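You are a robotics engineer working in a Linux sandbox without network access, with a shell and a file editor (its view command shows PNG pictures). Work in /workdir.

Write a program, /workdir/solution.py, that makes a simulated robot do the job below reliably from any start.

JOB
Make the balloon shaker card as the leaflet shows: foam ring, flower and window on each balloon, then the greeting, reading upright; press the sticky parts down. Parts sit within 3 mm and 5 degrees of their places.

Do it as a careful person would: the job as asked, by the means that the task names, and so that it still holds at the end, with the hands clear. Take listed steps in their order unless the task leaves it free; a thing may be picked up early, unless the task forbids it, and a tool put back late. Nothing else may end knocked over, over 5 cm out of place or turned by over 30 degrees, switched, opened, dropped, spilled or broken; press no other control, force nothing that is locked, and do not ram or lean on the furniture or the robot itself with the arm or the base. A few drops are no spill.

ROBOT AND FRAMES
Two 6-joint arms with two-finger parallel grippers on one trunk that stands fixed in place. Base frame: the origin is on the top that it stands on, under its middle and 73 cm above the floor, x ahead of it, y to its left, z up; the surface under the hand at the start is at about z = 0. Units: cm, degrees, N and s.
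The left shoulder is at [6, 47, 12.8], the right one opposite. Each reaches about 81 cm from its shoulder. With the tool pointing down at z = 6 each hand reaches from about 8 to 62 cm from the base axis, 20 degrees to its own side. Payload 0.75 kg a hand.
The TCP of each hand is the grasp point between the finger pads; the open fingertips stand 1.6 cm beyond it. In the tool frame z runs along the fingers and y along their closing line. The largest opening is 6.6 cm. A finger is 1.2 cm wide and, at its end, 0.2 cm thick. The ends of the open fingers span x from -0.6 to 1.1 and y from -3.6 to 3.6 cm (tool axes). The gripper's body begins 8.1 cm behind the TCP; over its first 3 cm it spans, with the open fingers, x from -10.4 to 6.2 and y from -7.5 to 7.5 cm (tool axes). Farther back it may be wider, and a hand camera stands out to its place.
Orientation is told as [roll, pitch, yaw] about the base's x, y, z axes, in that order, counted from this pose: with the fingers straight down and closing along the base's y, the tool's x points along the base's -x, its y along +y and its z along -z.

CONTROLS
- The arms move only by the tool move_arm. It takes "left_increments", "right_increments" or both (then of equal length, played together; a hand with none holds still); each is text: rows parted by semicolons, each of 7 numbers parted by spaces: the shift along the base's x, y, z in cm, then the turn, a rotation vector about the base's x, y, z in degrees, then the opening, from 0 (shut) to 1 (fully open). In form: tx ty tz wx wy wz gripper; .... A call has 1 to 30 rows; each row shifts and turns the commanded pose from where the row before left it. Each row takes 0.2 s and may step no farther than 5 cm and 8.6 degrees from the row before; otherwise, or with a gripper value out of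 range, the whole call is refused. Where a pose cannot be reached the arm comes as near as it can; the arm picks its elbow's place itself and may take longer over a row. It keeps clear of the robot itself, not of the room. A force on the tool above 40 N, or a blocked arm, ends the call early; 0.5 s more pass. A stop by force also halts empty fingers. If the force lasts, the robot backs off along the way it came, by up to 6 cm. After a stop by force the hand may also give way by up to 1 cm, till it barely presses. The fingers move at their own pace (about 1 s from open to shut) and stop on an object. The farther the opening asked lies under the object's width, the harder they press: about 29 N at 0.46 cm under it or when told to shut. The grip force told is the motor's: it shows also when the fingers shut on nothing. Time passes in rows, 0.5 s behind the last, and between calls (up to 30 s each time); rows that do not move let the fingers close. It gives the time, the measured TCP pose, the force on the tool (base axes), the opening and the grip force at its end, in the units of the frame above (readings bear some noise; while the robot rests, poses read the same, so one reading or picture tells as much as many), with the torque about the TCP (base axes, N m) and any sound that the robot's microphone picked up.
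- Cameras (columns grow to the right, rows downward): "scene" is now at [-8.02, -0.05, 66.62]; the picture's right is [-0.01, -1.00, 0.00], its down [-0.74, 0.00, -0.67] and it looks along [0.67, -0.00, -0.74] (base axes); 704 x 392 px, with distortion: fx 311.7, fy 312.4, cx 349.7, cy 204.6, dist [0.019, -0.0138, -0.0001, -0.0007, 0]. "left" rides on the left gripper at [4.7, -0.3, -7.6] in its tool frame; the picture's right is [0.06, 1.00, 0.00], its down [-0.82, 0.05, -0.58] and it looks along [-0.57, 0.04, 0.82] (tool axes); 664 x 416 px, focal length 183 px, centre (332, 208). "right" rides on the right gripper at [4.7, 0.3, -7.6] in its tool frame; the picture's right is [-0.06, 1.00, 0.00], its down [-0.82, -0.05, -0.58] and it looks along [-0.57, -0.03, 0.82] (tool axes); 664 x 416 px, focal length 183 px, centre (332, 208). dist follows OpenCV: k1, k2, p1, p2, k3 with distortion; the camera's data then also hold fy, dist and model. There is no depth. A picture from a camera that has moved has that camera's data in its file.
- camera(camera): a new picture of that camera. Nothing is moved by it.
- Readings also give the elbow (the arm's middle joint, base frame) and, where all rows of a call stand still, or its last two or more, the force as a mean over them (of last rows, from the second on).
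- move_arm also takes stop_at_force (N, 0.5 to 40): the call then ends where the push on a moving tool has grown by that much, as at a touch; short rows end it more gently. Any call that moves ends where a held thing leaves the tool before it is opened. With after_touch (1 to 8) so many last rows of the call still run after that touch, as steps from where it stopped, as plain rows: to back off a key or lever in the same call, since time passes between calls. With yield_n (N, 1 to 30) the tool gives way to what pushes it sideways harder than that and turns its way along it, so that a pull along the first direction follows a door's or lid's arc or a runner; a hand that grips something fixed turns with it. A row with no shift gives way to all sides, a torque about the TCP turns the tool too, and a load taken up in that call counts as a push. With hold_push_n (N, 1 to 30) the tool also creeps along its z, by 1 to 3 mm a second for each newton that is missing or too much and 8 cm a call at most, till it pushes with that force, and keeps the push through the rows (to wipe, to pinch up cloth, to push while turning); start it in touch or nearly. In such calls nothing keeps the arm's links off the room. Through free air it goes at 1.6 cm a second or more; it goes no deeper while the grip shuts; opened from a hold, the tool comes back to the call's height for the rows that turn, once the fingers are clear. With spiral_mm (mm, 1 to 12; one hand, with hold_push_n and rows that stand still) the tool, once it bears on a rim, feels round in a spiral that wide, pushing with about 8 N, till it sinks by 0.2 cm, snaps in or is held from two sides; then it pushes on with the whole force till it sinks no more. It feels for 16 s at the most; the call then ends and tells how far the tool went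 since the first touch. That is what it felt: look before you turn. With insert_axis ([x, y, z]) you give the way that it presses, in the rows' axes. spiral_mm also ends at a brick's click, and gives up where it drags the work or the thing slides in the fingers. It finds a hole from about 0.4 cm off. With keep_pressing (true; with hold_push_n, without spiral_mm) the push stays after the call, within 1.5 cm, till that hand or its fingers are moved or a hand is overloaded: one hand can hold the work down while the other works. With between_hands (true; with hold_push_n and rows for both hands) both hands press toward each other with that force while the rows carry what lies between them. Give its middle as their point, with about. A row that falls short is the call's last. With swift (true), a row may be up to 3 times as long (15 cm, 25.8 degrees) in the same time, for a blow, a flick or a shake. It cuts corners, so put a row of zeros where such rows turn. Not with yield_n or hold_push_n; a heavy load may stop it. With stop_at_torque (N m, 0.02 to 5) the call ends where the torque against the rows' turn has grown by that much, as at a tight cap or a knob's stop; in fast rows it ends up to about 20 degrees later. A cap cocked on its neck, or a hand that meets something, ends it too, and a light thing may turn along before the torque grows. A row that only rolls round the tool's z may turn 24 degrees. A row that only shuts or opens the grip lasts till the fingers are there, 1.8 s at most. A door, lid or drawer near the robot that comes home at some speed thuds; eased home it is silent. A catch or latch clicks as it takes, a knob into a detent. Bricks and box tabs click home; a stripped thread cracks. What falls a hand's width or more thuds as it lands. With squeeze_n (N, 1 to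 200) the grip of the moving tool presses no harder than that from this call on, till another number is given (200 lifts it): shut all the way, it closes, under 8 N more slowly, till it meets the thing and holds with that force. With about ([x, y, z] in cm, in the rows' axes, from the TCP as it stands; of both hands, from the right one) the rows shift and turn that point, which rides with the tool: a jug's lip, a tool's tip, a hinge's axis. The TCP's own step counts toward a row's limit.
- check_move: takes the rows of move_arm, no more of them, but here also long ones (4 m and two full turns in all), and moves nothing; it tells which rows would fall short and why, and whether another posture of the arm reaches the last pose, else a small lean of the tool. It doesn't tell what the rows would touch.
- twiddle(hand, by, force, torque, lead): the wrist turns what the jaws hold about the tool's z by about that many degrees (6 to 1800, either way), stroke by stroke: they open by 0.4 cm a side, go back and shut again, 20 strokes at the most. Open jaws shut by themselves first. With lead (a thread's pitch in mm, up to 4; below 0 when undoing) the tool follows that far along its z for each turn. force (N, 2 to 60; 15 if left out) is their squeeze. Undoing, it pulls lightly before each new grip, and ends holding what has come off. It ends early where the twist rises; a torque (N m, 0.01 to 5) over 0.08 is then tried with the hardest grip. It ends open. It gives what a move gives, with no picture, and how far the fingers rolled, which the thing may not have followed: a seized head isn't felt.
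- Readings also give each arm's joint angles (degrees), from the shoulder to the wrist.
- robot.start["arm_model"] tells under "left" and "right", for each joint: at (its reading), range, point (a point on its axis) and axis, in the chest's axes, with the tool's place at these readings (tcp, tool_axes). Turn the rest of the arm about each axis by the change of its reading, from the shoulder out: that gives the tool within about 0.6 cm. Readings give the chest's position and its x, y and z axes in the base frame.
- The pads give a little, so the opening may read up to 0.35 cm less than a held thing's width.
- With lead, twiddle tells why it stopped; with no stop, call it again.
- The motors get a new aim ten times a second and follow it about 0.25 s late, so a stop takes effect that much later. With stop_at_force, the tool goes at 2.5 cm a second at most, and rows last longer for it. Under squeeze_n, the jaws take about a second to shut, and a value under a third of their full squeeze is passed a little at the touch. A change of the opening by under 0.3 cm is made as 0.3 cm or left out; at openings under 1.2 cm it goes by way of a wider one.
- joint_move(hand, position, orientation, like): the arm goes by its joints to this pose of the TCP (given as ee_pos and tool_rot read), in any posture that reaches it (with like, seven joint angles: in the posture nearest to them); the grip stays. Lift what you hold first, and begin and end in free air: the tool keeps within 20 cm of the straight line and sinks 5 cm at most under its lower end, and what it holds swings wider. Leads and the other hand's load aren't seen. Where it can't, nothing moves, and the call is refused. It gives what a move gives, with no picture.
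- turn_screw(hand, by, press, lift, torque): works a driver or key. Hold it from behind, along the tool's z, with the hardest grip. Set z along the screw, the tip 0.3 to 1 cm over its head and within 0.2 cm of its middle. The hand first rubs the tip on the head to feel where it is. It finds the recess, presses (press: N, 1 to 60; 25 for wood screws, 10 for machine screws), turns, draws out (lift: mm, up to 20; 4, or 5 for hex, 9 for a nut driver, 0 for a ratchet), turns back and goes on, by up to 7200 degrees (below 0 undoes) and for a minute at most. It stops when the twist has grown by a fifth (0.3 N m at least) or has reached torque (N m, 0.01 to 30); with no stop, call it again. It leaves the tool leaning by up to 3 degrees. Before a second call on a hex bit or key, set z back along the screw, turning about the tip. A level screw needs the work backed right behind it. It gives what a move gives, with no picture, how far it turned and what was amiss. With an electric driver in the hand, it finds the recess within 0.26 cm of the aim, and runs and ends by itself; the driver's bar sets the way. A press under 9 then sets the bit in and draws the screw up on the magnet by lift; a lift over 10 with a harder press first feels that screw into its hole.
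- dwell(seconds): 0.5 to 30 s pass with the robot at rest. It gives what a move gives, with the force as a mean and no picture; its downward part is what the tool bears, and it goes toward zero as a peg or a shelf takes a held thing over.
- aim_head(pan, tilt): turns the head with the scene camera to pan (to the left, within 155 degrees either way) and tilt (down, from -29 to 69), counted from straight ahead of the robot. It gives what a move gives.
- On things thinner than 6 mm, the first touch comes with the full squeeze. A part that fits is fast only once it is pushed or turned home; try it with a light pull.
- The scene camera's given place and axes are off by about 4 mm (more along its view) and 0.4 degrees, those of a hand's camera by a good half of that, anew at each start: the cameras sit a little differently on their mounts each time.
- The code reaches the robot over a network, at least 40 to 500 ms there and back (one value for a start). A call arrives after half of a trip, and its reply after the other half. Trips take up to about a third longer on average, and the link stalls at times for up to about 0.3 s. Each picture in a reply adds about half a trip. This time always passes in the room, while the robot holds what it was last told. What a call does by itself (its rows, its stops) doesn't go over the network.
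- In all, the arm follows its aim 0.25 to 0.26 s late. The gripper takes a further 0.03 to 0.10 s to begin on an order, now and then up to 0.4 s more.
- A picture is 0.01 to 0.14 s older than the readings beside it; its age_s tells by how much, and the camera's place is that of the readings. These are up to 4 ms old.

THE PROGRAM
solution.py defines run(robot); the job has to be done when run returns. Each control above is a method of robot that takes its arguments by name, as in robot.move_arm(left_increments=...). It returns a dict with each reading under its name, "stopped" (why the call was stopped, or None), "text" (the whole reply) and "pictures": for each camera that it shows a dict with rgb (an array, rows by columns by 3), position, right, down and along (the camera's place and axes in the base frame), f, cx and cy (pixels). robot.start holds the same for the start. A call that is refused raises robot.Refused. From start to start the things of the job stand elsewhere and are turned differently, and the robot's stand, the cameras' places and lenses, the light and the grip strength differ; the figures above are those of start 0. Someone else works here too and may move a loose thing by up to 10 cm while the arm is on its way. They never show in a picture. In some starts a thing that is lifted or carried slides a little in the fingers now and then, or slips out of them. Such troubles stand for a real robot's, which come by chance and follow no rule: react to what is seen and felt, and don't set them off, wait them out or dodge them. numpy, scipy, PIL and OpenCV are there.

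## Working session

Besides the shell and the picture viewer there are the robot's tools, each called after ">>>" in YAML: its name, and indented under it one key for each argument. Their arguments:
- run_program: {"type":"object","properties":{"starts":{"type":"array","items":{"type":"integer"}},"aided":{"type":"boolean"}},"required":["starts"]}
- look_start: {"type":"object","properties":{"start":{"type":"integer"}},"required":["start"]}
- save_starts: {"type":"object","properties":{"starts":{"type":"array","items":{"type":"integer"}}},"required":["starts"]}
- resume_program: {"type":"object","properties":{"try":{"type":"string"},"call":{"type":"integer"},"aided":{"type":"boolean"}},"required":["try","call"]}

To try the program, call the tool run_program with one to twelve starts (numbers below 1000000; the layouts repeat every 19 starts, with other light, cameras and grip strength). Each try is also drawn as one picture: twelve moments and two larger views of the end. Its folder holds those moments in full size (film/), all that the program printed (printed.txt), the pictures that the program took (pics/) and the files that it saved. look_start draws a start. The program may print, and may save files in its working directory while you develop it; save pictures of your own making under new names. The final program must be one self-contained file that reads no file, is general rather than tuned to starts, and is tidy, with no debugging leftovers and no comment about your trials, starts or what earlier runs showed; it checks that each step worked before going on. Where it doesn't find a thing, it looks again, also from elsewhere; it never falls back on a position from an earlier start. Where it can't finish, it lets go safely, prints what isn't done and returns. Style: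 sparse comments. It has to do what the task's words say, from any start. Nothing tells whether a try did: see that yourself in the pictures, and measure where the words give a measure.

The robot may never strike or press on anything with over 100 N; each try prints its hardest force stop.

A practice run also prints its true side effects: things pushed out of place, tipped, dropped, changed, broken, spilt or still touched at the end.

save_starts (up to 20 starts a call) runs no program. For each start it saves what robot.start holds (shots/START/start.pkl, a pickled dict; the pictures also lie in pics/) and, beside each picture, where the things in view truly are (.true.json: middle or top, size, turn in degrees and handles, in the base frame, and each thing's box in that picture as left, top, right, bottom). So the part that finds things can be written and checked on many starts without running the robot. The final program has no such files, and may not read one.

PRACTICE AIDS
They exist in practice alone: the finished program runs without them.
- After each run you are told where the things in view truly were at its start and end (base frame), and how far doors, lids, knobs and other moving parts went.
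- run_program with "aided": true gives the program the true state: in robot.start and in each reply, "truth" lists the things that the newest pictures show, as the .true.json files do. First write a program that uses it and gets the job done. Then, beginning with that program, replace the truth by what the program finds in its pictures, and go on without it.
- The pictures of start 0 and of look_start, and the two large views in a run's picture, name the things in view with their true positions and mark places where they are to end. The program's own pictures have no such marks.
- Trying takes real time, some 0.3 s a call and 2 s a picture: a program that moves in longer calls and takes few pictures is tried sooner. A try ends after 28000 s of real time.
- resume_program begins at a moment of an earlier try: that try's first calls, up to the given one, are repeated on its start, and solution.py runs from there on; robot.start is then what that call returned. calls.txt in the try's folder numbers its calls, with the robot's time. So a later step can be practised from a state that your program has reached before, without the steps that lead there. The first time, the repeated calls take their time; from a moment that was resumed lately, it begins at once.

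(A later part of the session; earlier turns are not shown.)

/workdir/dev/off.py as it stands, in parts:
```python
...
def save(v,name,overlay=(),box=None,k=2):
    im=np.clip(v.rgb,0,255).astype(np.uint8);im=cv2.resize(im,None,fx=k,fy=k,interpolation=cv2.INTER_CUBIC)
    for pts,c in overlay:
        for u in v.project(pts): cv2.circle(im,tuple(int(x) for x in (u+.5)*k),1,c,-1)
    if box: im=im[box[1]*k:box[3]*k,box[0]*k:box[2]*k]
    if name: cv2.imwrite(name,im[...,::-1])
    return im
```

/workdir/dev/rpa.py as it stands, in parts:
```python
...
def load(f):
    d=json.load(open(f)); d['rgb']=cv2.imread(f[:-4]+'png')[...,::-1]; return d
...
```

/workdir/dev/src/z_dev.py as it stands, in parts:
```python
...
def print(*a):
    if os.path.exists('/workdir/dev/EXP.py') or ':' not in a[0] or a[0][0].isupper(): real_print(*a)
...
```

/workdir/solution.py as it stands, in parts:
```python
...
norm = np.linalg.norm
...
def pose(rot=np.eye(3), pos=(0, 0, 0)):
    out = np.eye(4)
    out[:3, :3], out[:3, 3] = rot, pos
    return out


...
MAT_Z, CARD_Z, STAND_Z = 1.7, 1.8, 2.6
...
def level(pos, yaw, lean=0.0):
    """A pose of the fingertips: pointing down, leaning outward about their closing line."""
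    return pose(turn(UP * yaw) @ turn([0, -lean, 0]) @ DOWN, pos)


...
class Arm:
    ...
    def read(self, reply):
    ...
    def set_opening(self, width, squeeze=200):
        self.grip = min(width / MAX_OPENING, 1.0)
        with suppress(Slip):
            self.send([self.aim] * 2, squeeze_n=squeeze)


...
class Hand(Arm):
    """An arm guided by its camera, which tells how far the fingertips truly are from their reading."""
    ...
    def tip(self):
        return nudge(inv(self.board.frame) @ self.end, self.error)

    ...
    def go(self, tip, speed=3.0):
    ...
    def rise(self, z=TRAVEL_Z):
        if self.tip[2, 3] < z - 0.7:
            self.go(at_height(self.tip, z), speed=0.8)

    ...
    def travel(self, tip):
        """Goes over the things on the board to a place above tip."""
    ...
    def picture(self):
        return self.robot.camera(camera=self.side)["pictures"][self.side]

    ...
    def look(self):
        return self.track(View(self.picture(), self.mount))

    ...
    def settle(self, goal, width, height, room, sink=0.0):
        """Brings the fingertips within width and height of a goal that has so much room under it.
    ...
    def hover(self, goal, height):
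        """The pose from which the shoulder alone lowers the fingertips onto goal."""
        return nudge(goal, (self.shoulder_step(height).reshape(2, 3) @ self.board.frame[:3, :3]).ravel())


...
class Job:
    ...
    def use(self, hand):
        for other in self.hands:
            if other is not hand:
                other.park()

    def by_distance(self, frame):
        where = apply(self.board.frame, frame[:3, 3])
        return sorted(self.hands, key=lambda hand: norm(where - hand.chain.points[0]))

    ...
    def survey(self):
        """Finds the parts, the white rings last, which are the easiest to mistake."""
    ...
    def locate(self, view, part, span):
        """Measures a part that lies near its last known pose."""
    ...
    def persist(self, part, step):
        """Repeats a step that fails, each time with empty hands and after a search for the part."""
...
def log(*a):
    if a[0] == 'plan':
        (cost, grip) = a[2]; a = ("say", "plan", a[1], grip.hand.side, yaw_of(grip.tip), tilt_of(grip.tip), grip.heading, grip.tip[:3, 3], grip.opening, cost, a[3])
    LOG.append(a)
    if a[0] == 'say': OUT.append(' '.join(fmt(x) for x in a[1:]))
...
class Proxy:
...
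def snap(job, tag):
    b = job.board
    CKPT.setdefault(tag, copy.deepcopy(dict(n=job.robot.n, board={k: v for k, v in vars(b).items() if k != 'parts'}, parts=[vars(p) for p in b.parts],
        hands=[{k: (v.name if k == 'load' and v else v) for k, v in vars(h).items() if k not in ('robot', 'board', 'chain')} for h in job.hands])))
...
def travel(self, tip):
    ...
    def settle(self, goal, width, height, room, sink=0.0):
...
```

```bash
cd /workdir/dev; cat src/d_board.py src/z_dev.py
```

```text
class Board:
    """The cutting mat in the base frame, with the card and the parts on it."""

    def __init__(self):
        self.frame = np.eye(4)
        self.card = None
        self.card_off = 0.0  # how high the last hand view showed it lifted; infinite if it did not show
        self.parts = kit()

    def home(self, part):
        return self.card @ pose(pos=part.place)

    def on_card(self, points, margin=0.0):
        return (np.abs(apply(inv(self.card), points)[..., :2]) < CARD_HALF + margin).all(-1)

    def surface(self, points, without):
        """The height of whatever lies under these points, but for one part."""
        height = np.where(self.on_card(points), CARD_Z, MAT_Z)
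        for part in self.parts:
            if part.stand is not None:
                inside = -part.beyond(apply(inv(part.stand), points)[..., :2])
                boss = 0.2 * (part.kind == "ring") * (inside > 0.6)
                height = np.maximum(height, (STAND_Z + boss) * (inside > 0.3))
            if part is not without and part.pose is not None:
                top = part.pose[2, 3] + part.thick
                height = np.maximum(height, top * part.covers(apply(inv(part.pose), points)[..., :2]))
        return height

    def rest(self, part, frame):
        """The pose in which a part comes to lie when it is let down from a level pose."""
        grid = np.mgrid[-22:23, -22:23].reshape(2, -1).T * part.reach / 22
        xy = grid[part.covers(grid)]
        heights = self.surface(apply(frame, np.c_[xy, np.zeros(len(xy))]), part)
        along_x, along_y, z = linprog([0, 0, 1], -np.c_[xy, np.ones(len(xy))], -heights, bounds=(None, None)).x
        return at_height(frame, z) @ pose(turn(np.degrees(np.arctan([along_y, -along_x, 0]))))

    def recognise(self, view, part, centre, span):
        """Finds a part that may lie tilted and at any height; returns its pose and the share of it that fits."""
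        found, score = find_part(view, part, np.r_[centre[:2], np.clip(centre[2], MAT_Z, STAND_Z)], (span, span), 7.0)
        if score < 0.05:
            return found, 0.0
        eye = view.camera[:3, 3]
        sight = (found[:3, 3] - eye) / (found[2, 3] - eye[2])
        heading = yaw_of(part.pose) + wrap(yaw_of(found) - yaw_of(part.pose), 180)

        def level_at(z):
            return flat(eye + sight * (z - eye[2]), heading)

        levels = [CARD_Z if self.on_card(found[:3, 3]) else MAT_Z] + [STAND_Z] * (part.stand is None)
        guesses = [level_at(z) for z in levels]
        fits = [fit_part(view, part, on_petals(view, part, guess), LEVEL_PRIOR) for guess in guesses]
        for z in np.arange(MAT_Z, STAND_Z + 0.7, 0.15):
            lying = self.rest(part, level_at(z))
            if abs(lying[2, 3] - z) < 0.16 and all(norm(gap(lying, other)) > 0.3 for other in guesses):
                guesses.append(lying)
        for guess in guesses:
            fitted, share = fit_part(view, part, on_petals(view, part, guess), TILTED_PRIOR, WIDE_REACHES)
            lying = self.rest(part, flat(fitted[:3, 3], yaw_of(fitted)))
            lying[:2, 3] += sight[:2] * (lying[2, 3] - fitted[2, 3])
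            settled, settled_share = fit_part(view, part, lying, LEVEL_PRIOR)
            fits.append((settled, settled_share) if settled_share > share - 0.05 else (fitted, share - 0.05))
        return max(fits, key=lambda fit: fit[1])

    def find(self, picture):
        """Finds the mat and the card in a picture of the scene camera; returns that view."""
        def box(half):
            return lambda xy: (np.abs(xy) - half).max(-1)

        view = View(picture, camera_pose(picture))
        mat, _ = view.match(blueness, box(MAT_HALF), np.array([35, 0, MAT_Z]), (20, 30), norm(MAT_HALF), 1.0,
                            np.arange(-45.0, 46.0, 1.5))
        camera = inv(at_height(mat, 0)) @ view.camera
        rim = MAT_RIM, mat_rim, lambda points, step: view.project(points, nudge(camera, step))
        step, _, found = align(view, [rim], [1, 1, 0.5, 0.3, 0.3, 1], [8, 4, 2, 2])
        log("mat", step, 0, found)
        if found[0] < 0.35 * len(MAT_RIM):
            raise Trouble("the cutting mat is not in sight")
        view.camera = nudge(camera, step)
        frame = camera_pose(picture) @ inv(view.camera)
        frame = flat(apply(frame, UP * MAT_Z) * [1, 1, 0], yaw_of(frame))
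        if self.card is None or norm(gap(frame, self.frame)) > 1.5:
            self.frame = frame
        view.balance(MAT_GRID[:, 0] + [0.9, 0.9, 0])

        card, _ = view.match(lightness, box(CARD_HALF), UP * CARD_Z, MAT_HALF - 5, norm(CARD_HALF), 3.0,
                             np.arange(-90.0, 90.0, 3.0))
        rim = CARD_RIM, bright_rim, lambda points, step: view.project(apply(nudge(card, step), points))
        step, _, found = align(view, [rim], [0.5, 0.5, FIXED, FIXED, FIXED, 2], [3, 2, 2])
        log("card", 0, card[:2, 3], yaw_of(card), step, 0, found)
        if found[0] < 0.4 * len(CARD_RIM):
            raise Trouble("the card is not in sight")
        ways = [flat(nudge(card, step)[:3, 3], yaw_of(card) + step[5] + yaw) for yaw in (0, 180)]
        if self.card is None:
            self.card = max(ways, key=lambda way: self.pinkness(view, way))
        card = min(ways, key=lambda way: norm(gap(way, self.card)))
        if self.card_off > 1 or apart(card, self.card) > 1:
            self.move_card(card)
        return view

    def move_card(self, card):
        for part in self.parts:
            if part.pose is not None and self.on_card(part.pose[:3, 3]):
                part.pose = card @ inv(self.card) @ part.pose
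        self.card, self.card_off = card, 0.0

    def pinkness(self, view, card):
        largest = self.parts[0]
        points = apply(card, arc(largest.half / 2, largest.place)[:, 0])
        return np.median(tint_of(view.sample(view.project(points)))[:, 0])

    def track(self, view):
        """Corrects a hand camera's pose on the mat's grid and rim, and the card's pose with it."""
        def fit(camera, wide):
            def on_mat(points, step):
                return view.project(points, nudge(camera, step[:6]))

            def on_card(points, step):
                return on_mat(apply(self.card @ flat((*step[6:8], 0), step[8]), points), step)

            def near(outline, distance):
                return outline[norm(outline[:, 0] - camera[:3, 3], axis=1) < distance]

            prior = [0.8, 0.8, 0.8, 3, 3, 3]
            if wide:
                features = [(near(MAT_RIM, 60), mat_rim, on_mat), (CARD_RIM, bright_rim, on_card)]
                step, _, _ = align(view, features, prior + [FIXED] * 3, [30, 20, 10, 5, 3])
                return fit(nudge(camera, step[:6]), False)
            grid = near(MAT_GRID[~self.on_card(MAT_GRID[:, 0], 0.6)], 2.2 * (camera[2, 3] - MAT_Z))
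            features = [(grid, light_line, on_mat), (near(MAT_RIM, 40), mat_rim, on_mat),
                        (CARD_RIM, bright_rim, on_card)]
            step, seen, found = align(view, features, prior + [0.07, 0.07, 0.25], [7, 4, 2, 2])
            return found.sum(), nudge(camera, step[:6]), step[6:], seen, found

        support, camera, shift, seen, found = max((fit(view.camera, wide) for wide in (False, True)),
                                                  key=lambda result: result[0])
        log("track", seen, found, shift)
        if support < max(60, 0.25 * seen.sum()):
            raise Trouble("the hand camera has lost the mat")
        view.camera = camera
        if seen[2] > 50 and norm(camera[:3, 3] - self.card[:3, 3]) < 22:
            self.card_off = 0.0
            if found[2] < 0.75 * seen[2]:
                self.follow_card(view)
            elif found[2] > 50:
                self.card = self.card @ flat((*shift[:2], 0), shift[2])
        points = MAT_GRID[:, 0] + [0.9, 0.9, 0]
        view.balance(points[~self.on_card(points, 1.0) & (norm(points - camera[:3, 3], axis=1) < 25)])

    def follow_card(self, view):
        """Measures a card that has left its known pose, and goes along with it unless it is being lifted."""
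        rim = CARD_RIM, bright_rim, lambda points, step: view.project(apply(nudge(self.card, step), points))
        step, seen, found = align(view, [rim], [0.3, 0.3, 0.3, 2, 2, 1], [16, 8, 4, 2, 2])
        log("say", "card offset", step, seen, found)
        self.card_off = step[2] if found[0] > 0.4 * seen[0] else np.inf
        if self.card_off < CARD_LIFTED and norm(step[:2]) > 0.15:
            self.move_card(nudge(self.card, step * [1, 1, 0, 0, 0, 1]))


import pickle, traceback, os, copy
LOG = []
np.set_printoptions(precision=2, suppress=True, linewidth=200)
def log(*a):
    if a[0] == 'plan':
        (cost, grip) = a[2]; a = ("say", "plan", a[1], grip.hand.side, yaw_of(grip.tip), tilt_of(grip.tip), grip.heading, grip.tip[:3, 3], grip.opening, cost, a[3])
    LOG.append(a)
    if a[0] == 'say': OUT.append(' '.join(fmt(x) for x in a[1:]))
OUT = []
CKPT = {}
def fmt(x): return ' '.join(map(fmt, x)) if isinstance(x, tuple) else f'{x:.2f}' if isinstance(x, float) else str(x)
class Proxy:
    def __init__(s, r): s.r, s.n, s.start, s.Refused, s.cut = r, 0, r.start, r.Refused, None
    def __getattr__(s, k):
        def f(**a):
            s.n += 1
            if s.cut and k == 'move_arm':
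                key = next(x for x in a if 'increments' in x); rows = [r.split() for r in a[key].split(';')]
                if norm(np.array(rows, float)[:, :2].sum(0)) > 3:
                    for r in rows[int(s.cut[0] * len(rows)):]: r[6] = f'{s.cut[1]:.3f}'
                    a[key], s.cut = ';'.join(map(' '.join, rows)), None
            s.last = getattr(s.r, k)(**a)
            return s.last
        return f
def snap(job, tag):
    b = job.board
    CKPT.setdefault(tag, copy.deepcopy(dict(n=job.robot.n, board={k: v for k, v in vars(b).items() if k != 'parts'}, parts=[vars(p) for p in b.parts],
        hands=[{k: (v.name if k == 'load' and v else v) for k, v in vars(h).items() if k not in ('robot', 'board', 'chain')} for h in job.hands])))
def restore(robot, run, tag):
    c = pickle.load(open(f'/workdir/runs/{run}/ckpt.pkl', 'rb'))
    robot.start, c = c['start'], c[tag]
    robot.n = c['n']
    job = Job(robot)
    vars(job.board).update(c['board'])
    for p, d in zip(job.board.parts, c['parts']): vars(p).update(d)
    for h, d in zip(job.hands, c['hands']):
        vars(h).update(d); h.load = next((p for p in job.board.parts if p.name == h.load), None)
    return job
def hook(name):
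    real = getattr(Job, name)
    def f(self, part, *a, **k):
        snap(self, f'{name} {part.name} {self.robot.n}'); log('say', f'== {name} {part.name} {self.robot.n}')
        return real(self, part, *a, **k)
    setattr(Job, name, f)
for name in ('mount', 'search', 'press'): hook(name)
def state(board): return copy.deepcopy([vars(p) for p in board.parts])
DROP = eval(open('/workdir/dev/DROP.txt').read()) if os.path.exists('/workdir/dev/DROP.txt') else None
real_travel = Hand.travel
dropped, rng = set(), None
def travel(self, tip):
    global rng
    rng = rng or np.random.default_rng(int(abs(self.robot.start['left_ee_pos'][1]) * 1000))
    part = self.load
    if DROP and part and part.name not in dropped and any(w in part.name for w in DROP):
        dropped.add(part.name)
        self.robot.cut = rng.uniform(0.2, 0.72), min((self.width + 0.9) / MAX_OPENING, 1.0)
        log('say', 'DROPPED', part.name, self.robot.cut[0])
        real_travel(self, tip)
        self.set_opening(self.grip * MAX_OPENING, SQUEEZE)
    else:
        real_travel(self, tip)
Hand.travel = travel
if os.path.exists('/workdir/dev/AMISS.txt'):
    real_place = Job.place
    def place(self, part, grip, offset):
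        global rng
        rng = rng or np.random.default_rng(int(abs(self.robot.start['left_ee_pos'][1]) * 1000))
        hand = grip.hand
        if part.name not in dropped:
            dropped.add(part.name)
            if rng.random() < (0.8 if part.sticky else 0.4):
                a, r, h = rng.uniform(0, 6.28), rng.uniform(0.15, 0.5), rng.uniform(0.8, 3.5)
                home = self.board.home(part); tip = home @ grip.tip
                tip[:3, 3] += home[:3, 3] - (tip @ hand.held)[:3, 3] + [r * np.cos(a), r * np.sin(a), 0]
                hand.rise(); hand.travel(tip); hand.inspect()
                hand.go(raised(tip, h), speed=1.0)
                log('say', 'DROPPED', part.name, r, h)
                hand.set_opening(hand.width + 0.9); hand.inspect()
        return real_place(self, part, grip, offset)
    Job.place = place
if os.path.exists('/workdir/dev/TOUCH.txt'):
    real_settle = Hand.settle
    touched = set()
    def settle(self, goal, width, height, room, sink=0.0):
        global rng
        rng = rng or np.random.default_rng(int(abs(self.robot.start['left_ee_pos'][1]) * 1000))
        part = self.load
        if sink == RELEASE_GAP and part.name not in touched:
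            touched.add(part.name)
            if rng.random() < {'window': 1, 'flower': 0.3}.get(part.kind, 0.5):
                a, r = rng.uniform(0, 6.28), rng.uniform(0.05, 0.25)
                real_settle(self, nudge(goal, np.r_[r * np.cos(a), r * np.sin(a), 0, 0, 0, 0]), width, height, room, sink)
                log('say', 'DROPPED', 'touch', part.name, r)
                for _ in range(3):
                    if self.miss(goal)[2] < 0.33: self.trim(self.shoulder_step(self.miss(goal)[2] - 0.55), SHOULDER, free=False)
                return
        return real_settle(self, goal, width, height, room, sink)
    Hand.settle = settle
def truth(hand, *words):
    return [(t['name'][:14], t['centre'], t['yaw'], t['tilt']) for t in hand.robot.last.get('truth') or [] if any(w in t['name'] for w in words)]
VARIANT = [1, PRESS_SECONDS]
def heights(job, tag):
    T = job.robot.camera(camera='scene').get('truth') or []
    out = ' '.join(f"{t['name'][:6].strip()} {t['centre'][2]}" for t in T if any(w in t['name'] for w in ('ring', 'window', 'greeting', 'flower', 'printed')) and (t['centre'][2] < 5 or 'printed' in t['name']))
    real_print(tag, VARIANT, 'low:', out); log('say', tag, out); log('truth', tag, T)
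def tilt_test(job):
    part = job.board.parts[1]
    hand = job.by_distance(part.pose)[0]
    log('truth', 'before', job.robot.camera(camera='scene').get('truth'))
    job.use(hand)
    def goal(): return level(job.board.home(part)[:3, 3] + UP * 0.15, -65 * hand.outward)
    hand.travel(goal()); hand.set_opening(5.8); hand.go(hand.hover(goal(), 1.0), speed=1.0); hand.look()
    hand.settle(goal(), 0.1, 0.08, 0.15)
    hand.set_opening(3.5, 14)
    with suppress(Slip): hand.trim(hand.shoulder_step(0.6), SHOULDER)
    p = hand.tip[:3, 3] * [1, 1, 0]
    for z, lean in ((6, 0), (14, 0), (16, 25), (18, 50), (19, 75)):
        hand.go(level(p + UP * z, -65 * hand.outward, lean), speed=0.8)
    job.robot.dwell(seconds=3)
    job.robot.aim_head(pan=0, tilt=50)
    heights(job, 'TILT')
    for z, lean in ((17, 35), (14, 0), (3.0, 0)):
        hand.go(level(p + UP * z, -65 * hand.outward, lean), speed=1.0)
if os.path.exists('/workdir/dev/TILT.txt'):
    real_job_run = Job.run
    def job_run(self):
        options = eval(open('/workdir/dev/TILT.txt').read())
        VARIANT[:] = options[int(abs(self.robot.start['left_ee_pos'][1]) * 100 + abs(self.robot.start['right_ee_pos'][0]) * 100) % len(options)]
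        real_job_run(self); snap(self, f'end {self.robot.n}'); tilt_test(self)
    Job.run = job_run
real_print = print
def print(*a):
    if os.path.exists('/workdir/dev/EXP.py') or ':' not in a[0] or a[0][0].isupper(): real_print(*a)
real_run = run
def run(robot):
    robot = Proxy(robot)
    try:
        if os.path.exists('/workdir/dev/EXP.py'):
            exec(open('/workdir/dev/EXP.py').read(), {**globals(), 'robot': robot})
        else:
            real_run(robot)
    except Exception:
        OUT.append(traceback.format_exc()); print(OUT[-1][-400:])
    finally:
        CKPT['start'] = {k: v for k, v in robot.start.items() if k != 'truth'}
        pickle.dump(LOG, open('log.pkl', 'wb')); pickle.dump(CKPT, open('ckpt.pkl', 'wb')); open('say.txt', 'w').write('\n'.join(OUT) + '\n')
```

```bash
cd /workdir/dev; for f in exp1.py exp2.py exp3.py exp4.py EXP.off; do echo "=== $f"; head -c 1500 $f; done; ls ../runs | tail -30; cat ../start0/pics/000_scene.true.json 2>/dev/null | head -c 1500; ls ../start0 ../start0/pics
```

```text
=== exp1.py


def level(p, yaw, lean=0): return pose(turn([0,0,yaw])@turn([0,-lean,0])@DOWN,p)
def run(robot):
    arms={h:Arm(robot,h) for h in('left','right')}
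    arms['right'].move(level([30,-40,26],45))
    a=arms['left']
    g=level([31,0,9],-70)
    for j,amp,st in((0,.5,.05),(1,1.9,.1),(2,1.1,.1),(3,.6,.08),(4,.7,.08)):
        a.move(g);a.move(g)
        qc=a.chain.inverse(a.aim,a.q);t0=a.tool;J=a.chain.forward(a.q)[1][:3,j];out=[]
        for v in list(np.arange(st,amp,st))+list(np.arange(amp,-amp,-st*2 if j==1 else -st))+list(np.arange(-amp,0,st*2)):
            a.send([a.chain.forward(qc+np.eye(6)[j]*v)[0]])
            out.append((v,(a.tool[:3,3]-t0[:3,3])@J/(J@J)))
        log('sweep',j,out)
    out=[]
    for n in(1,3,8):
      for rep in range(3):
        for v in(1.6,-1.6):
            if not out: a.move(g);a.move(g);qc=a.chain.inverse(a.aim,a.q);t0=a.tool;J=a.chain.forward(a.q)[1][:3,1];u=0
            a.send([a.chain.forward(qc+np.eye(6)[1]*w)[0] for w in np.linspace(u,v,n+1)[1:]]);u=v
            out.append((n,v,(a.tool[:3,3]-t0[:3,3])@J/(J@J)))
    print(np.round(out,2).T)
    pickle.dump(LOG,open('log.pkl','wb'))
=== exp2.py


np.set_printoptions(precision=2,suppress=True,linewidth=200)
def run(robot):
    try: run2(robot)
    finally: pickle.dump(LOG,open('log.pkl','wb'))
def run2(robot):
    H={h:Hand(robot,h) for h in('left','right')}
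    b=[t for t in robot.start['truth'] if 'board' in t['name']][0]['centre']
    B=pose(pos=(b[0],b[1],0))
    H['right'].go(level([30,-40,24],45))
    for h in H.values(): h.board=B
    a=H['left']
    def tr(name):
        t=[t for t in a.truth if name in t['name']]
        if t: print('     TRUTH',name,np.array(t[0]['centre'])-[b[0],b[1],0],t[0]['size'],t[0]['yaw'],t[0]['tilt'],t[0]['foot_top_z'])
    a.go(level([0,12,14],-70));a.calibrate();a.look('survey')
    def fetch(name,src,dst,zb,zt,dia,yaw,dz,sq):
        a.go(level([*src,7],yaw));a.set_opening(min(dia+1.2,6.6));a.look('high')
        a.go(level([*src,3.8],yaw));a.look('hover');a.settle(level([*src,3.8],yaw))
        a.go(level([*src,zb+dz],yaw),speed=.4);a.settle(level([*src,zb+dz],yaw),.12);a.look('low');tr(name)
        a.set_opening(0,sq);print('closed',a.width);a.send([a.aim]*5);print('closed',a.width,LOG[-1][3]['left_finger_force']);a.look('closed');tr(name)
        off=a.tip[:3,3]-[*src,zb]
        a.go(level([*src,6],yaw),speed=1);a.look('lifted');tr(name)
        a.go(level([*dst,6],yaw));a.look('over');tr(name)
        g=np.array([*dst,zt])+off
        a.go(level(g+[0,0,1],yaw),speed=1);a.look('hover2');a.settle(level(g+[0,0,1],yaw))
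        a.go(level(g,yaw),speed=.3,free=False);print('forc=== exp3.py


np.set_printoptions(precision=2,suppress=True,linewidth=200)
def run(robot):
    try: run2(robot)
    finally: pickle.dump(LOG,open('log.pkl','wb'))
def run2(robot):
    H={h:Hand(robot,h) for h in('left','right')}
    b=[t for t in robot.start['truth'] if 'board' in t['name']][0]['centre']
    B=pose(pos=(b[0],b[1],0))
    H['right'].swing(level([30,-40,26],45));H['left'].swing(level([30,40,26],-45))
    for h in H.values(): h.board=B;print(gap(h.aim,h.tool))
    a=H['left']
    def tr(*names):
      for name in names:
        t=[t for t in a.truth if name in t['name']]
        if t: print('     TRUTH',name,np.array(t[0]['centre'])-[b[0],b[1],0],t[0]['size'],t[0]['yaw'],t[0]['tilt'],t[0]['foot_top_z'])
    a.go(level([0,12,14],-70));a.calibrate();a.look('survey')
    def fetch(name,src,dst,zb,zt,dia,yaw,dz,sq):
        a.go(level([*src,4.5],yaw));a.set_opening(min(dia+1.2,6.6));a.look('hover');a.settle(level([*src,3.8],yaw))
        a.settle(level([*src,zb+dz],yaw))
        a.set_opening(0,sq,3);a.look('closed');tr(name)
        off=a.tip[:3,3]-[*src,zb]
        a.go(level([*src,6],yaw),speed=1)
        a.go(level([*dst,5],yaw));a.look('over');tr(name)
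        g=np.array([*dst,zt])+off
        a.settle(level(g+[0,0,.5],yaw))
        a.step(level(g,yaw),free=False);print('force',a.force);a.look('down');tr(name)
        a.set_opening(a.width+.5)
        a.go(level(g+[0,0,2],yaw),speed=1);a.look('up');tr(name)
    dst=(-.8,5.3);yaw=-70
    fetch('large',(1.5,15),dst,2.6,1.8,5=== exp4.py


np.set_printoptions(precision=2,suppress=True,linewidth=200)
def run(robot):
    try: run2(robot)
    finally: pickle.dump(LOG,open('log.pkl','wb'))
def run2(robot):
    H={h:Hand(robot,h) for h in('left','right')}
    b=[t for t in robot.start['truth'] if 'board' in t['name']][0]['centre']
    B=pose(pos=(b[0],b[1],0))
    H['right'].swing(level([30,-40,26],45));H['left'].swing(level([30,40,26],-45))
    for h in H.values(): h.board=B;print(gap(h.aim,h.tool))
    a=H['left']
    def tr(*names):
      for name in names:
        t=[t for t in a.truth if name in t['name']]
        if t: print('     TRUTH',name,np.array(t[0]['centre'])-[b[0],b[1],0],t[0]['size'],t[0]['yaw'],t[0]['tilt'],t[0]['foot_top_z'])
    a.go(level([0,12,14],-70));a.calibrate();a.look('survey')
    dst=(-.8,5.3);yaw=-70;src=(1.5,15)
    a.go(level([*src,4.5],yaw));a.look('hover');a.settle(level([*src,3.8],yaw))
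    a.settle(level([*src,2.7],yaw))
    a.set_opening(5.3,3,3);a.look('closed');tr('large')
    a.go(level([*src,6],yaw),speed=1)
    a.go(level([*dst,4.5],yaw));a.look('over');tr('large')
    t=[t for t in a.truth if 'large' in t['name']][0];off=a.tip[:3,3]-np.r_[np.array(t['centre'][:2])-b[:2],t['centre'][2]-.25]
    g=np.array([*dst,1.8])+off
    a.settle(level(g+[0,0,.5],yaw))
    a.step(level(g,yaw),free=False);a.look('down');tr('large')
    a.set_opening(6.3)
    a.go(level(g+[0,0,1.5],yaw),speed=1);a.look('up');tr('large')
    def test():
        t=[t for t in a.truth if 'large' in t['name'=== EXP.off
exec(open('/workdir/dev/stucklib.py').read())
run, tag, name = eval(open('/workdir/dev/ARG.txt').read())
job = restore(robot, run, tag)
P = {p.name: p for p in job.board.parts}
part = P[name]; W = (name[:4], 'printed')
grip = job.approach(part); hand = grip.hand
print('misfit', job.misfit(part))
try:
    job.pick(part, grip); T(hand, 'peeled', *W)
    job.place(part, grip); T(hand, 'placed', *W)
except Trouble as t: T(hand, f'Trouble {t}', *W)
070_start1102
070_start1103
070_start1104
070_start1105
070_start1106
070_start1107
070_start1108
070_start1109
070_start1110
070_start1111
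070_start1112
071_start501
071_start502
071_start503
071_start504
071_start505
071_start506
072_start503
073_start0
073_start1
073_start10
073_start11
073_start2
073_start3
073_start4
073_start5
073_start6
073_start7
073_start8
073_start9
../start0:
pics

../start0/pics:
000_left.json
000_left.png
000_right.json
000_right.png
000_scene.json
000_scene.png
```

```bash
cd /workdir/runs; for d in 073*; do echo "== $d"; grep -E "lift" $d/say.txt | head -3 | cut -c1-400; done; python3 - <<'E'
import pickle,glob
for d in sorted(glob.glob('/workdir/runs/073*'))[:1]:
    import os; print(os.listdir(d))
E
ls /workdir/shots/0 /workdir/shots/0/pics; cat /workdir/shots/0/pics/*scene*.true.json | python3 -c "
import json,sys
d=json.load(sys.stdin)
for t in (d if isinstance(d,list) else d.get('things',d)): print(t)
" | cut -c1-330
```

```text
== 073_start0
== 073_start1
== 073_start10
== 073_start11
== 073_start2
== 073_start3
== 073_start4
== 073_start5
== 073_start6
== 073_start7
== 073_start8
== 073_start9
['film', 'say.txt', 'calls.txt', 'solution.py', 'ckpt.pkl', 'printed.txt', 'pics', 'log.pkl', 'film.png']
/workdir/shots/0:
pics
start.pkl

/workdir/shots/0/pics:
000_left.json
000_left.png
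000_left.true.json
000_right.json
000_right.png
000_right.true.json
000_scene.json
000_scene.png
000_scene.true.json
{'name': 'large sticky foam ring', 'centre': [33.5, 15.5, 2.9], 'size': [5.6, 5.6, 0.5], 'yaw': -90.0, 'tilt': 0, 'foot_top_z': [2.6, 3.1], 'box': [271, 246, 295, 266]}
{'name': 'gold flower charm', 'centre': [25.5, 31.0, 2.8], 'size': [3.2, 3.2, 0.3], 'yaw': -90.0, 'tilt': 0, 'foot_top_z': [2.6, 2.9], 'box': [202, 280, 216, 294]}
{'name': 'pink balloon window', 'centre': [33.5, -23.0, 2.7], 'size': [5.8, 5.8, 0.1], 'yaw': -90.0, 'tilt': 0, 'foot_top_z': [2.6, 2.7], 'box': [431, 245, 455, 266]}
{'name': 'medium sticky foam ring', 'centre': [25.5, -14.5, 2.9], 'size': [4.8, 4.8, 0.5], 'yaw': -90.0, 'tilt': 0, 'foot_top_z': [2.6, 3.1], 'box': [402, 275, 424, 296]}
{'name': 'purple flower charm', 'centre': [33.5, -30.0, 2.8], 'size': [2.5, 2.5, 0.3], 'yaw': -90.0, 'tilt': 0, 'foot_top_z': [2.6, 2.9], 'box': [466, 250, 478, 259]}
{'name': 'teal balloon window', 'centre': [33.5, 24.0, 2.7], 'size': [5.0, 5.0, 0.1], 'yaw': -90.0, 'tilt': 0, 'foot_top_z': [2.6, 2.7], 'box': [238, 247, 259, 265]}
{'name': 'small sticky foam ring', 'centre': [25.5, 23.0, 2.9], 'size': [4.0, 4.0, 0.5], 'yaw': -90.0, 'tilt': 0, 'foot_top_z': [2.6, 3.1], 'box': [235, 277, 254, 295]}
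{'name': 'red flower charm', 'centre': [33.5, 31.0, 2.8], 'size': [1.8, 1.8, 0.3], 'yaw': -90.0, 'tilt': 0, 'foot_top_z': [2.6, 2.9], 'box': [215, 252, 223, 259]}
{'name': 'orange balloon window', 'centre': [33.5, -14.5, 2.7], 'size': [4.2, 4.2, 0.1], 'yaw': -90.0, 'tilt': 0, 'foot_top_z': [2.6, 2.7], 'box': [399, 248, 417, 263]}
{'name': 'blue greeting strip', 'centre': [25.5, -25.7, 2.8], 'size': [8.4, 1.8, 0.3], 'yaw': -90.0, 'tilt': 0, 'foot_top_z': [2.6, 2.9], 'box': [443, 281, 482, 289]}
{'name': 'printed balloon card', 'centre': [29.2, 0.5, 1.8], 'size': [17.8, 12.7, 0.1], 'yaw': -90.0, 'tilt': 0, 'foot_top_z': [1.7, 1.8], 'box': [305, 250, 386, 299]}
{'name': 'shaker card board', 'centre': [32.0, 0.5, 1.4], 'size': [74.0, 24.0, 2.8], 'yaw': -90.0, 'tilt': 0, 'foot_top_z': [0.0, 2.8], 'box': [172, 223, 517, 316]}
{'name': 'shaker card leaflet', 'centre': [59.2, -0.8, 13.3], 'size': [42.0, 19.3, 26.5], 'yaw': -82.0, 'tilt': 0, 'foot_top_z': [0.0, 26.5], 'box': [263, 93, 428, 219]}
```

```bash
cd /workdir/dev; tail -n 22 exp4.py; ls ../runs | head -60 | tr '\n' ' '; grep -l "def test" ../runs/*/solution.py | head; python3 - <<'E'
from PIL import Image
im=Image.open('/workdir/start0/pics/000_scene.png'); print(im.size)
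im.crop((240,70,460,235)).resize((1100,825),Image.LANCZOS).save('/tmp/leaf.png')
E
```

```text
    a.settle(level([*src,2.7],yaw))
    a.set_opening(5.3,3,3);a.look('closed');tr('large')
    a.go(level([*src,6],yaw),speed=1)
    a.go(level([*dst,4.5],yaw));a.look('over');tr('large')
    t=[t for t in a.truth if 'large' in t['name']][0];off=a.tip[:3,3]-np.r_[np.array(t['centre'][:2])-b[:2],t['centre'][2]-.25]
    g=np.array([*dst,1.8])+off
    a.settle(level(g+[0,0,.5],yaw))
    a.step(level(g,yaw),free=False);a.look('down');tr('large')
    a.set_opening(6.3)
    a.go(level(g+[0,0,1.5],yaw),speed=1);a.look('up');tr('large')
    def test():
        t=[t for t in a.truth if 'large' in t['name']][0];d=np.array(t['centre'][:2])-b[:2]
        a.set_opening(6.6);a.settle(level([*d,2.8],yaw));a.settle(level([*d,2.0],yaw));a.set_opening(5.3,3,3)
        a.step(level([*d,2.5],yaw),free=False);a.look('tug');tr('large','balloon card')
        a.step(level([*d,2.0],yaw),free=False);a.set_opening(6.4);a.go(level([*d,3.3],yaw));a.look('after');tr('large')
    test()
    for F in (1.5,3,6,12):
        t=[t for t in a.truth if 'large' in t['name']][0];d=np.array(t['centre'][:2])-b[:2]
        a.set_opening(4.85);a.settle(level([*d,2.7],yaw));a.step(level([*d,2.3],yaw),free=False);a.send([a.aim]*3);f0=a.force;q=a.q;t0=a.tip
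        a.bear(list(np.linspace(0,F,6))+[F]*6,q);print('PRESS',F,f0,a.force,gap(a.tip,t0),a.q-q);a.look('press')
        a.bear(np.linspace(F,0,4),q);print('relaxed',a.force,gap(a.tip,t0));a.go(level([*d,3.3],yaw));a.look('pressed');tr('large')
        test()
002_start3 003_start3 004_start3 005_start0 006_start1 006_start17 006_start4 007_start2 007_start5 008_start2 009_start2 010_start1 011_start1 012_start1 012_start6 013_start3 014_start3 015_start3 015_start6 016_start6 016_start7 017_start6 017_start7 018_start6 018_start7 019_start10 019_start11 019_start12 019_start3 019_start8 019_start9 020_start13 020_start17 021_start13 022_start13 023_start13 024_start13 025_start14 026_start101 026_start102 026_start103 026_start104 027_start101 027_start102 027_start103 027_start104 031_start212 031_start213 031_start214 031_start215 031_start216 031_start217 031_start218 031_start219 031_start220 031_start221 031_start222 031_start223 033_start301 033_start302 (704, 392)
```

View /tmp/leaf.png

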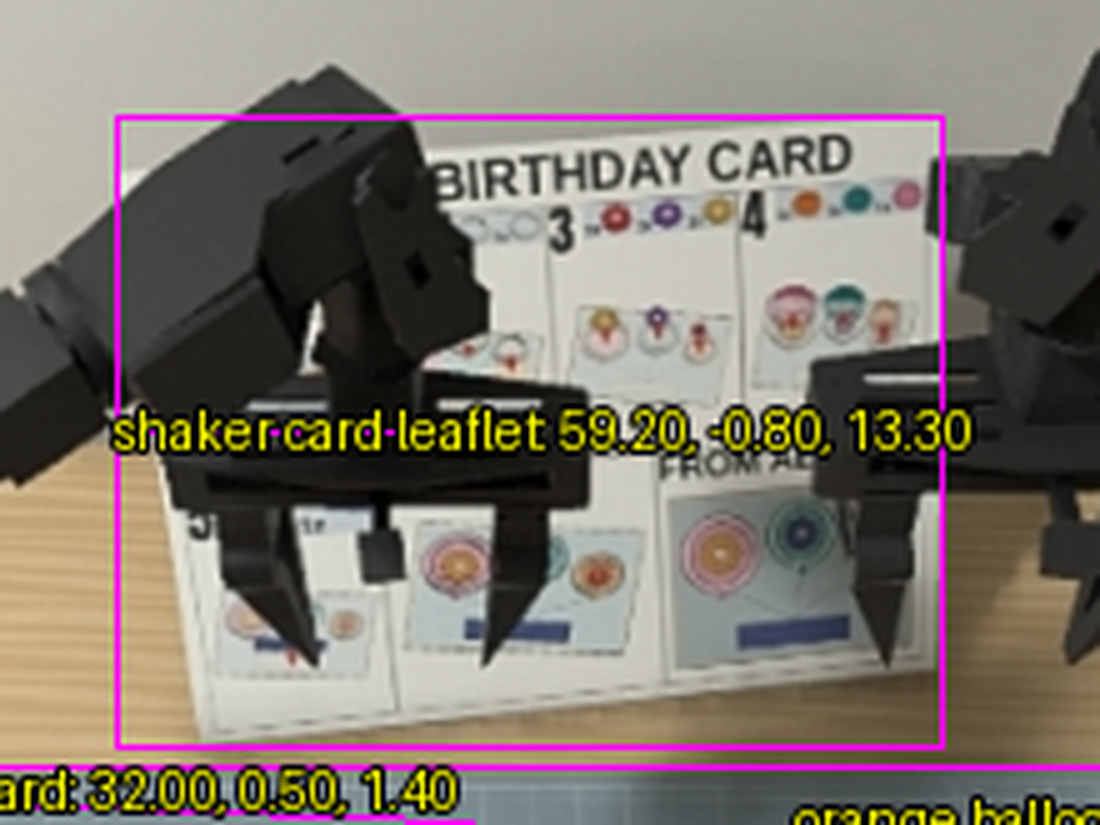

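```bash
cd /workdir/dev; cp EXP.py EXP_tilt.off; cat > EXP.py <<'E'
exec(open('/workdir/dev/stucklib.py').read())
table = list(eval(open('/workdir/dev/VAR.txt').read()))
me = np.r_[robot.start['left_ee_pos'][:2], robot.start['right_ee_pos'][:2]]
k = int(np.argmin([norm(me - key) for key in table]))
job = Job(robot); job.survey()
P = {p.name: p for p in job.board.parts}
real_push = Hand.push
now = ['A']
def push(self, force, seconds):
    felt = real_push(self, *{'A': (14, 12), 'C': (5, 3), 'E': (25, 12)}[now[0]])
    log('say', 'felt', now[0], felt)
    return 20
Hand.push = push
sets = [['greeting'], ['medium ring'], ['small ring', 'orange window']]
variants = ['ABACAE'[(k + j) % 6] for j in range(3)]
for names, v in zip(sets, variants):
    now[0] = v
    for n in names:
        job.persist(P[n], job.mount)
        if v != 'B': job.persist(P[n], job.press)
def where(hand, names):
    hand.picture()
    tr = robot.last.get('truth') or []
    get = lambda w: next((t for t in tr if all(x in t['name'] for x in w.split())), None)
    return np.array([(get(n) or {'centre': [np.nan] * 3})['centre'][:2] for n in names + ['printed']])
def shear(names, off, v):
    part = P[names[-1]]
    snap(job, f'shear {part.name} {robot.n}')
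    hand = job.by_distance(part.pose)[0]
    def goal(): return level(np.r_[part.pose[:2, 3] + [off, 0], CARD_Z + (0.1 if part.kind == 'greeting' else 0.2)], -90 * hand.outward)
    job.use(hand); hand.travel(goal()); hand.go(hand.hover(goal(), 1.2), speed=1.5)
    hand.set_opening(2 * part.half + 2 * abs(off) + 0.5)
    job.locate(hand.look(), part, 0.5)
    hand.settle(goal(), 0.08, 0.06, 0.1)
    before, x0, out = where(hand, names), hand.tip[0, 3], []
    for squeeze in (1, 2, 4, 7, 11, 16):
        hand.set_opening(2 * part.half - 0.3, squeeze)
        out.append(f'{squeeze}:{hand.squeeze:.1f}/{(hand.width - 2 * part.half) / 2:.2f}/{hand.tip[0, 3] - x0:+.2f}')
        if hand.width < 2 * part.half + 0.3: break
    after = where(hand, names)
    print(f'S{k} {v} {part.name[:6]} z{hand.tip[2, 3]:.2f}', ' '.join(out), 'moved', (after - before)[:, 0].round(1).tolist())
    hand.set_opening(2 * part.half + 2 * abs(off) + 0.5); hand.rise()
for names, off, v in zip(sets, (1.0, -0.65, -0.9), variants):
    try: shear(names, off, v)
    except Trouble as t: print('Trouble', names, t)
E
cat src/[a-z]_*.py > ../solution.py; python3 -m py_compile ../solution.py EXP.py
```

```text
(no output)
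```

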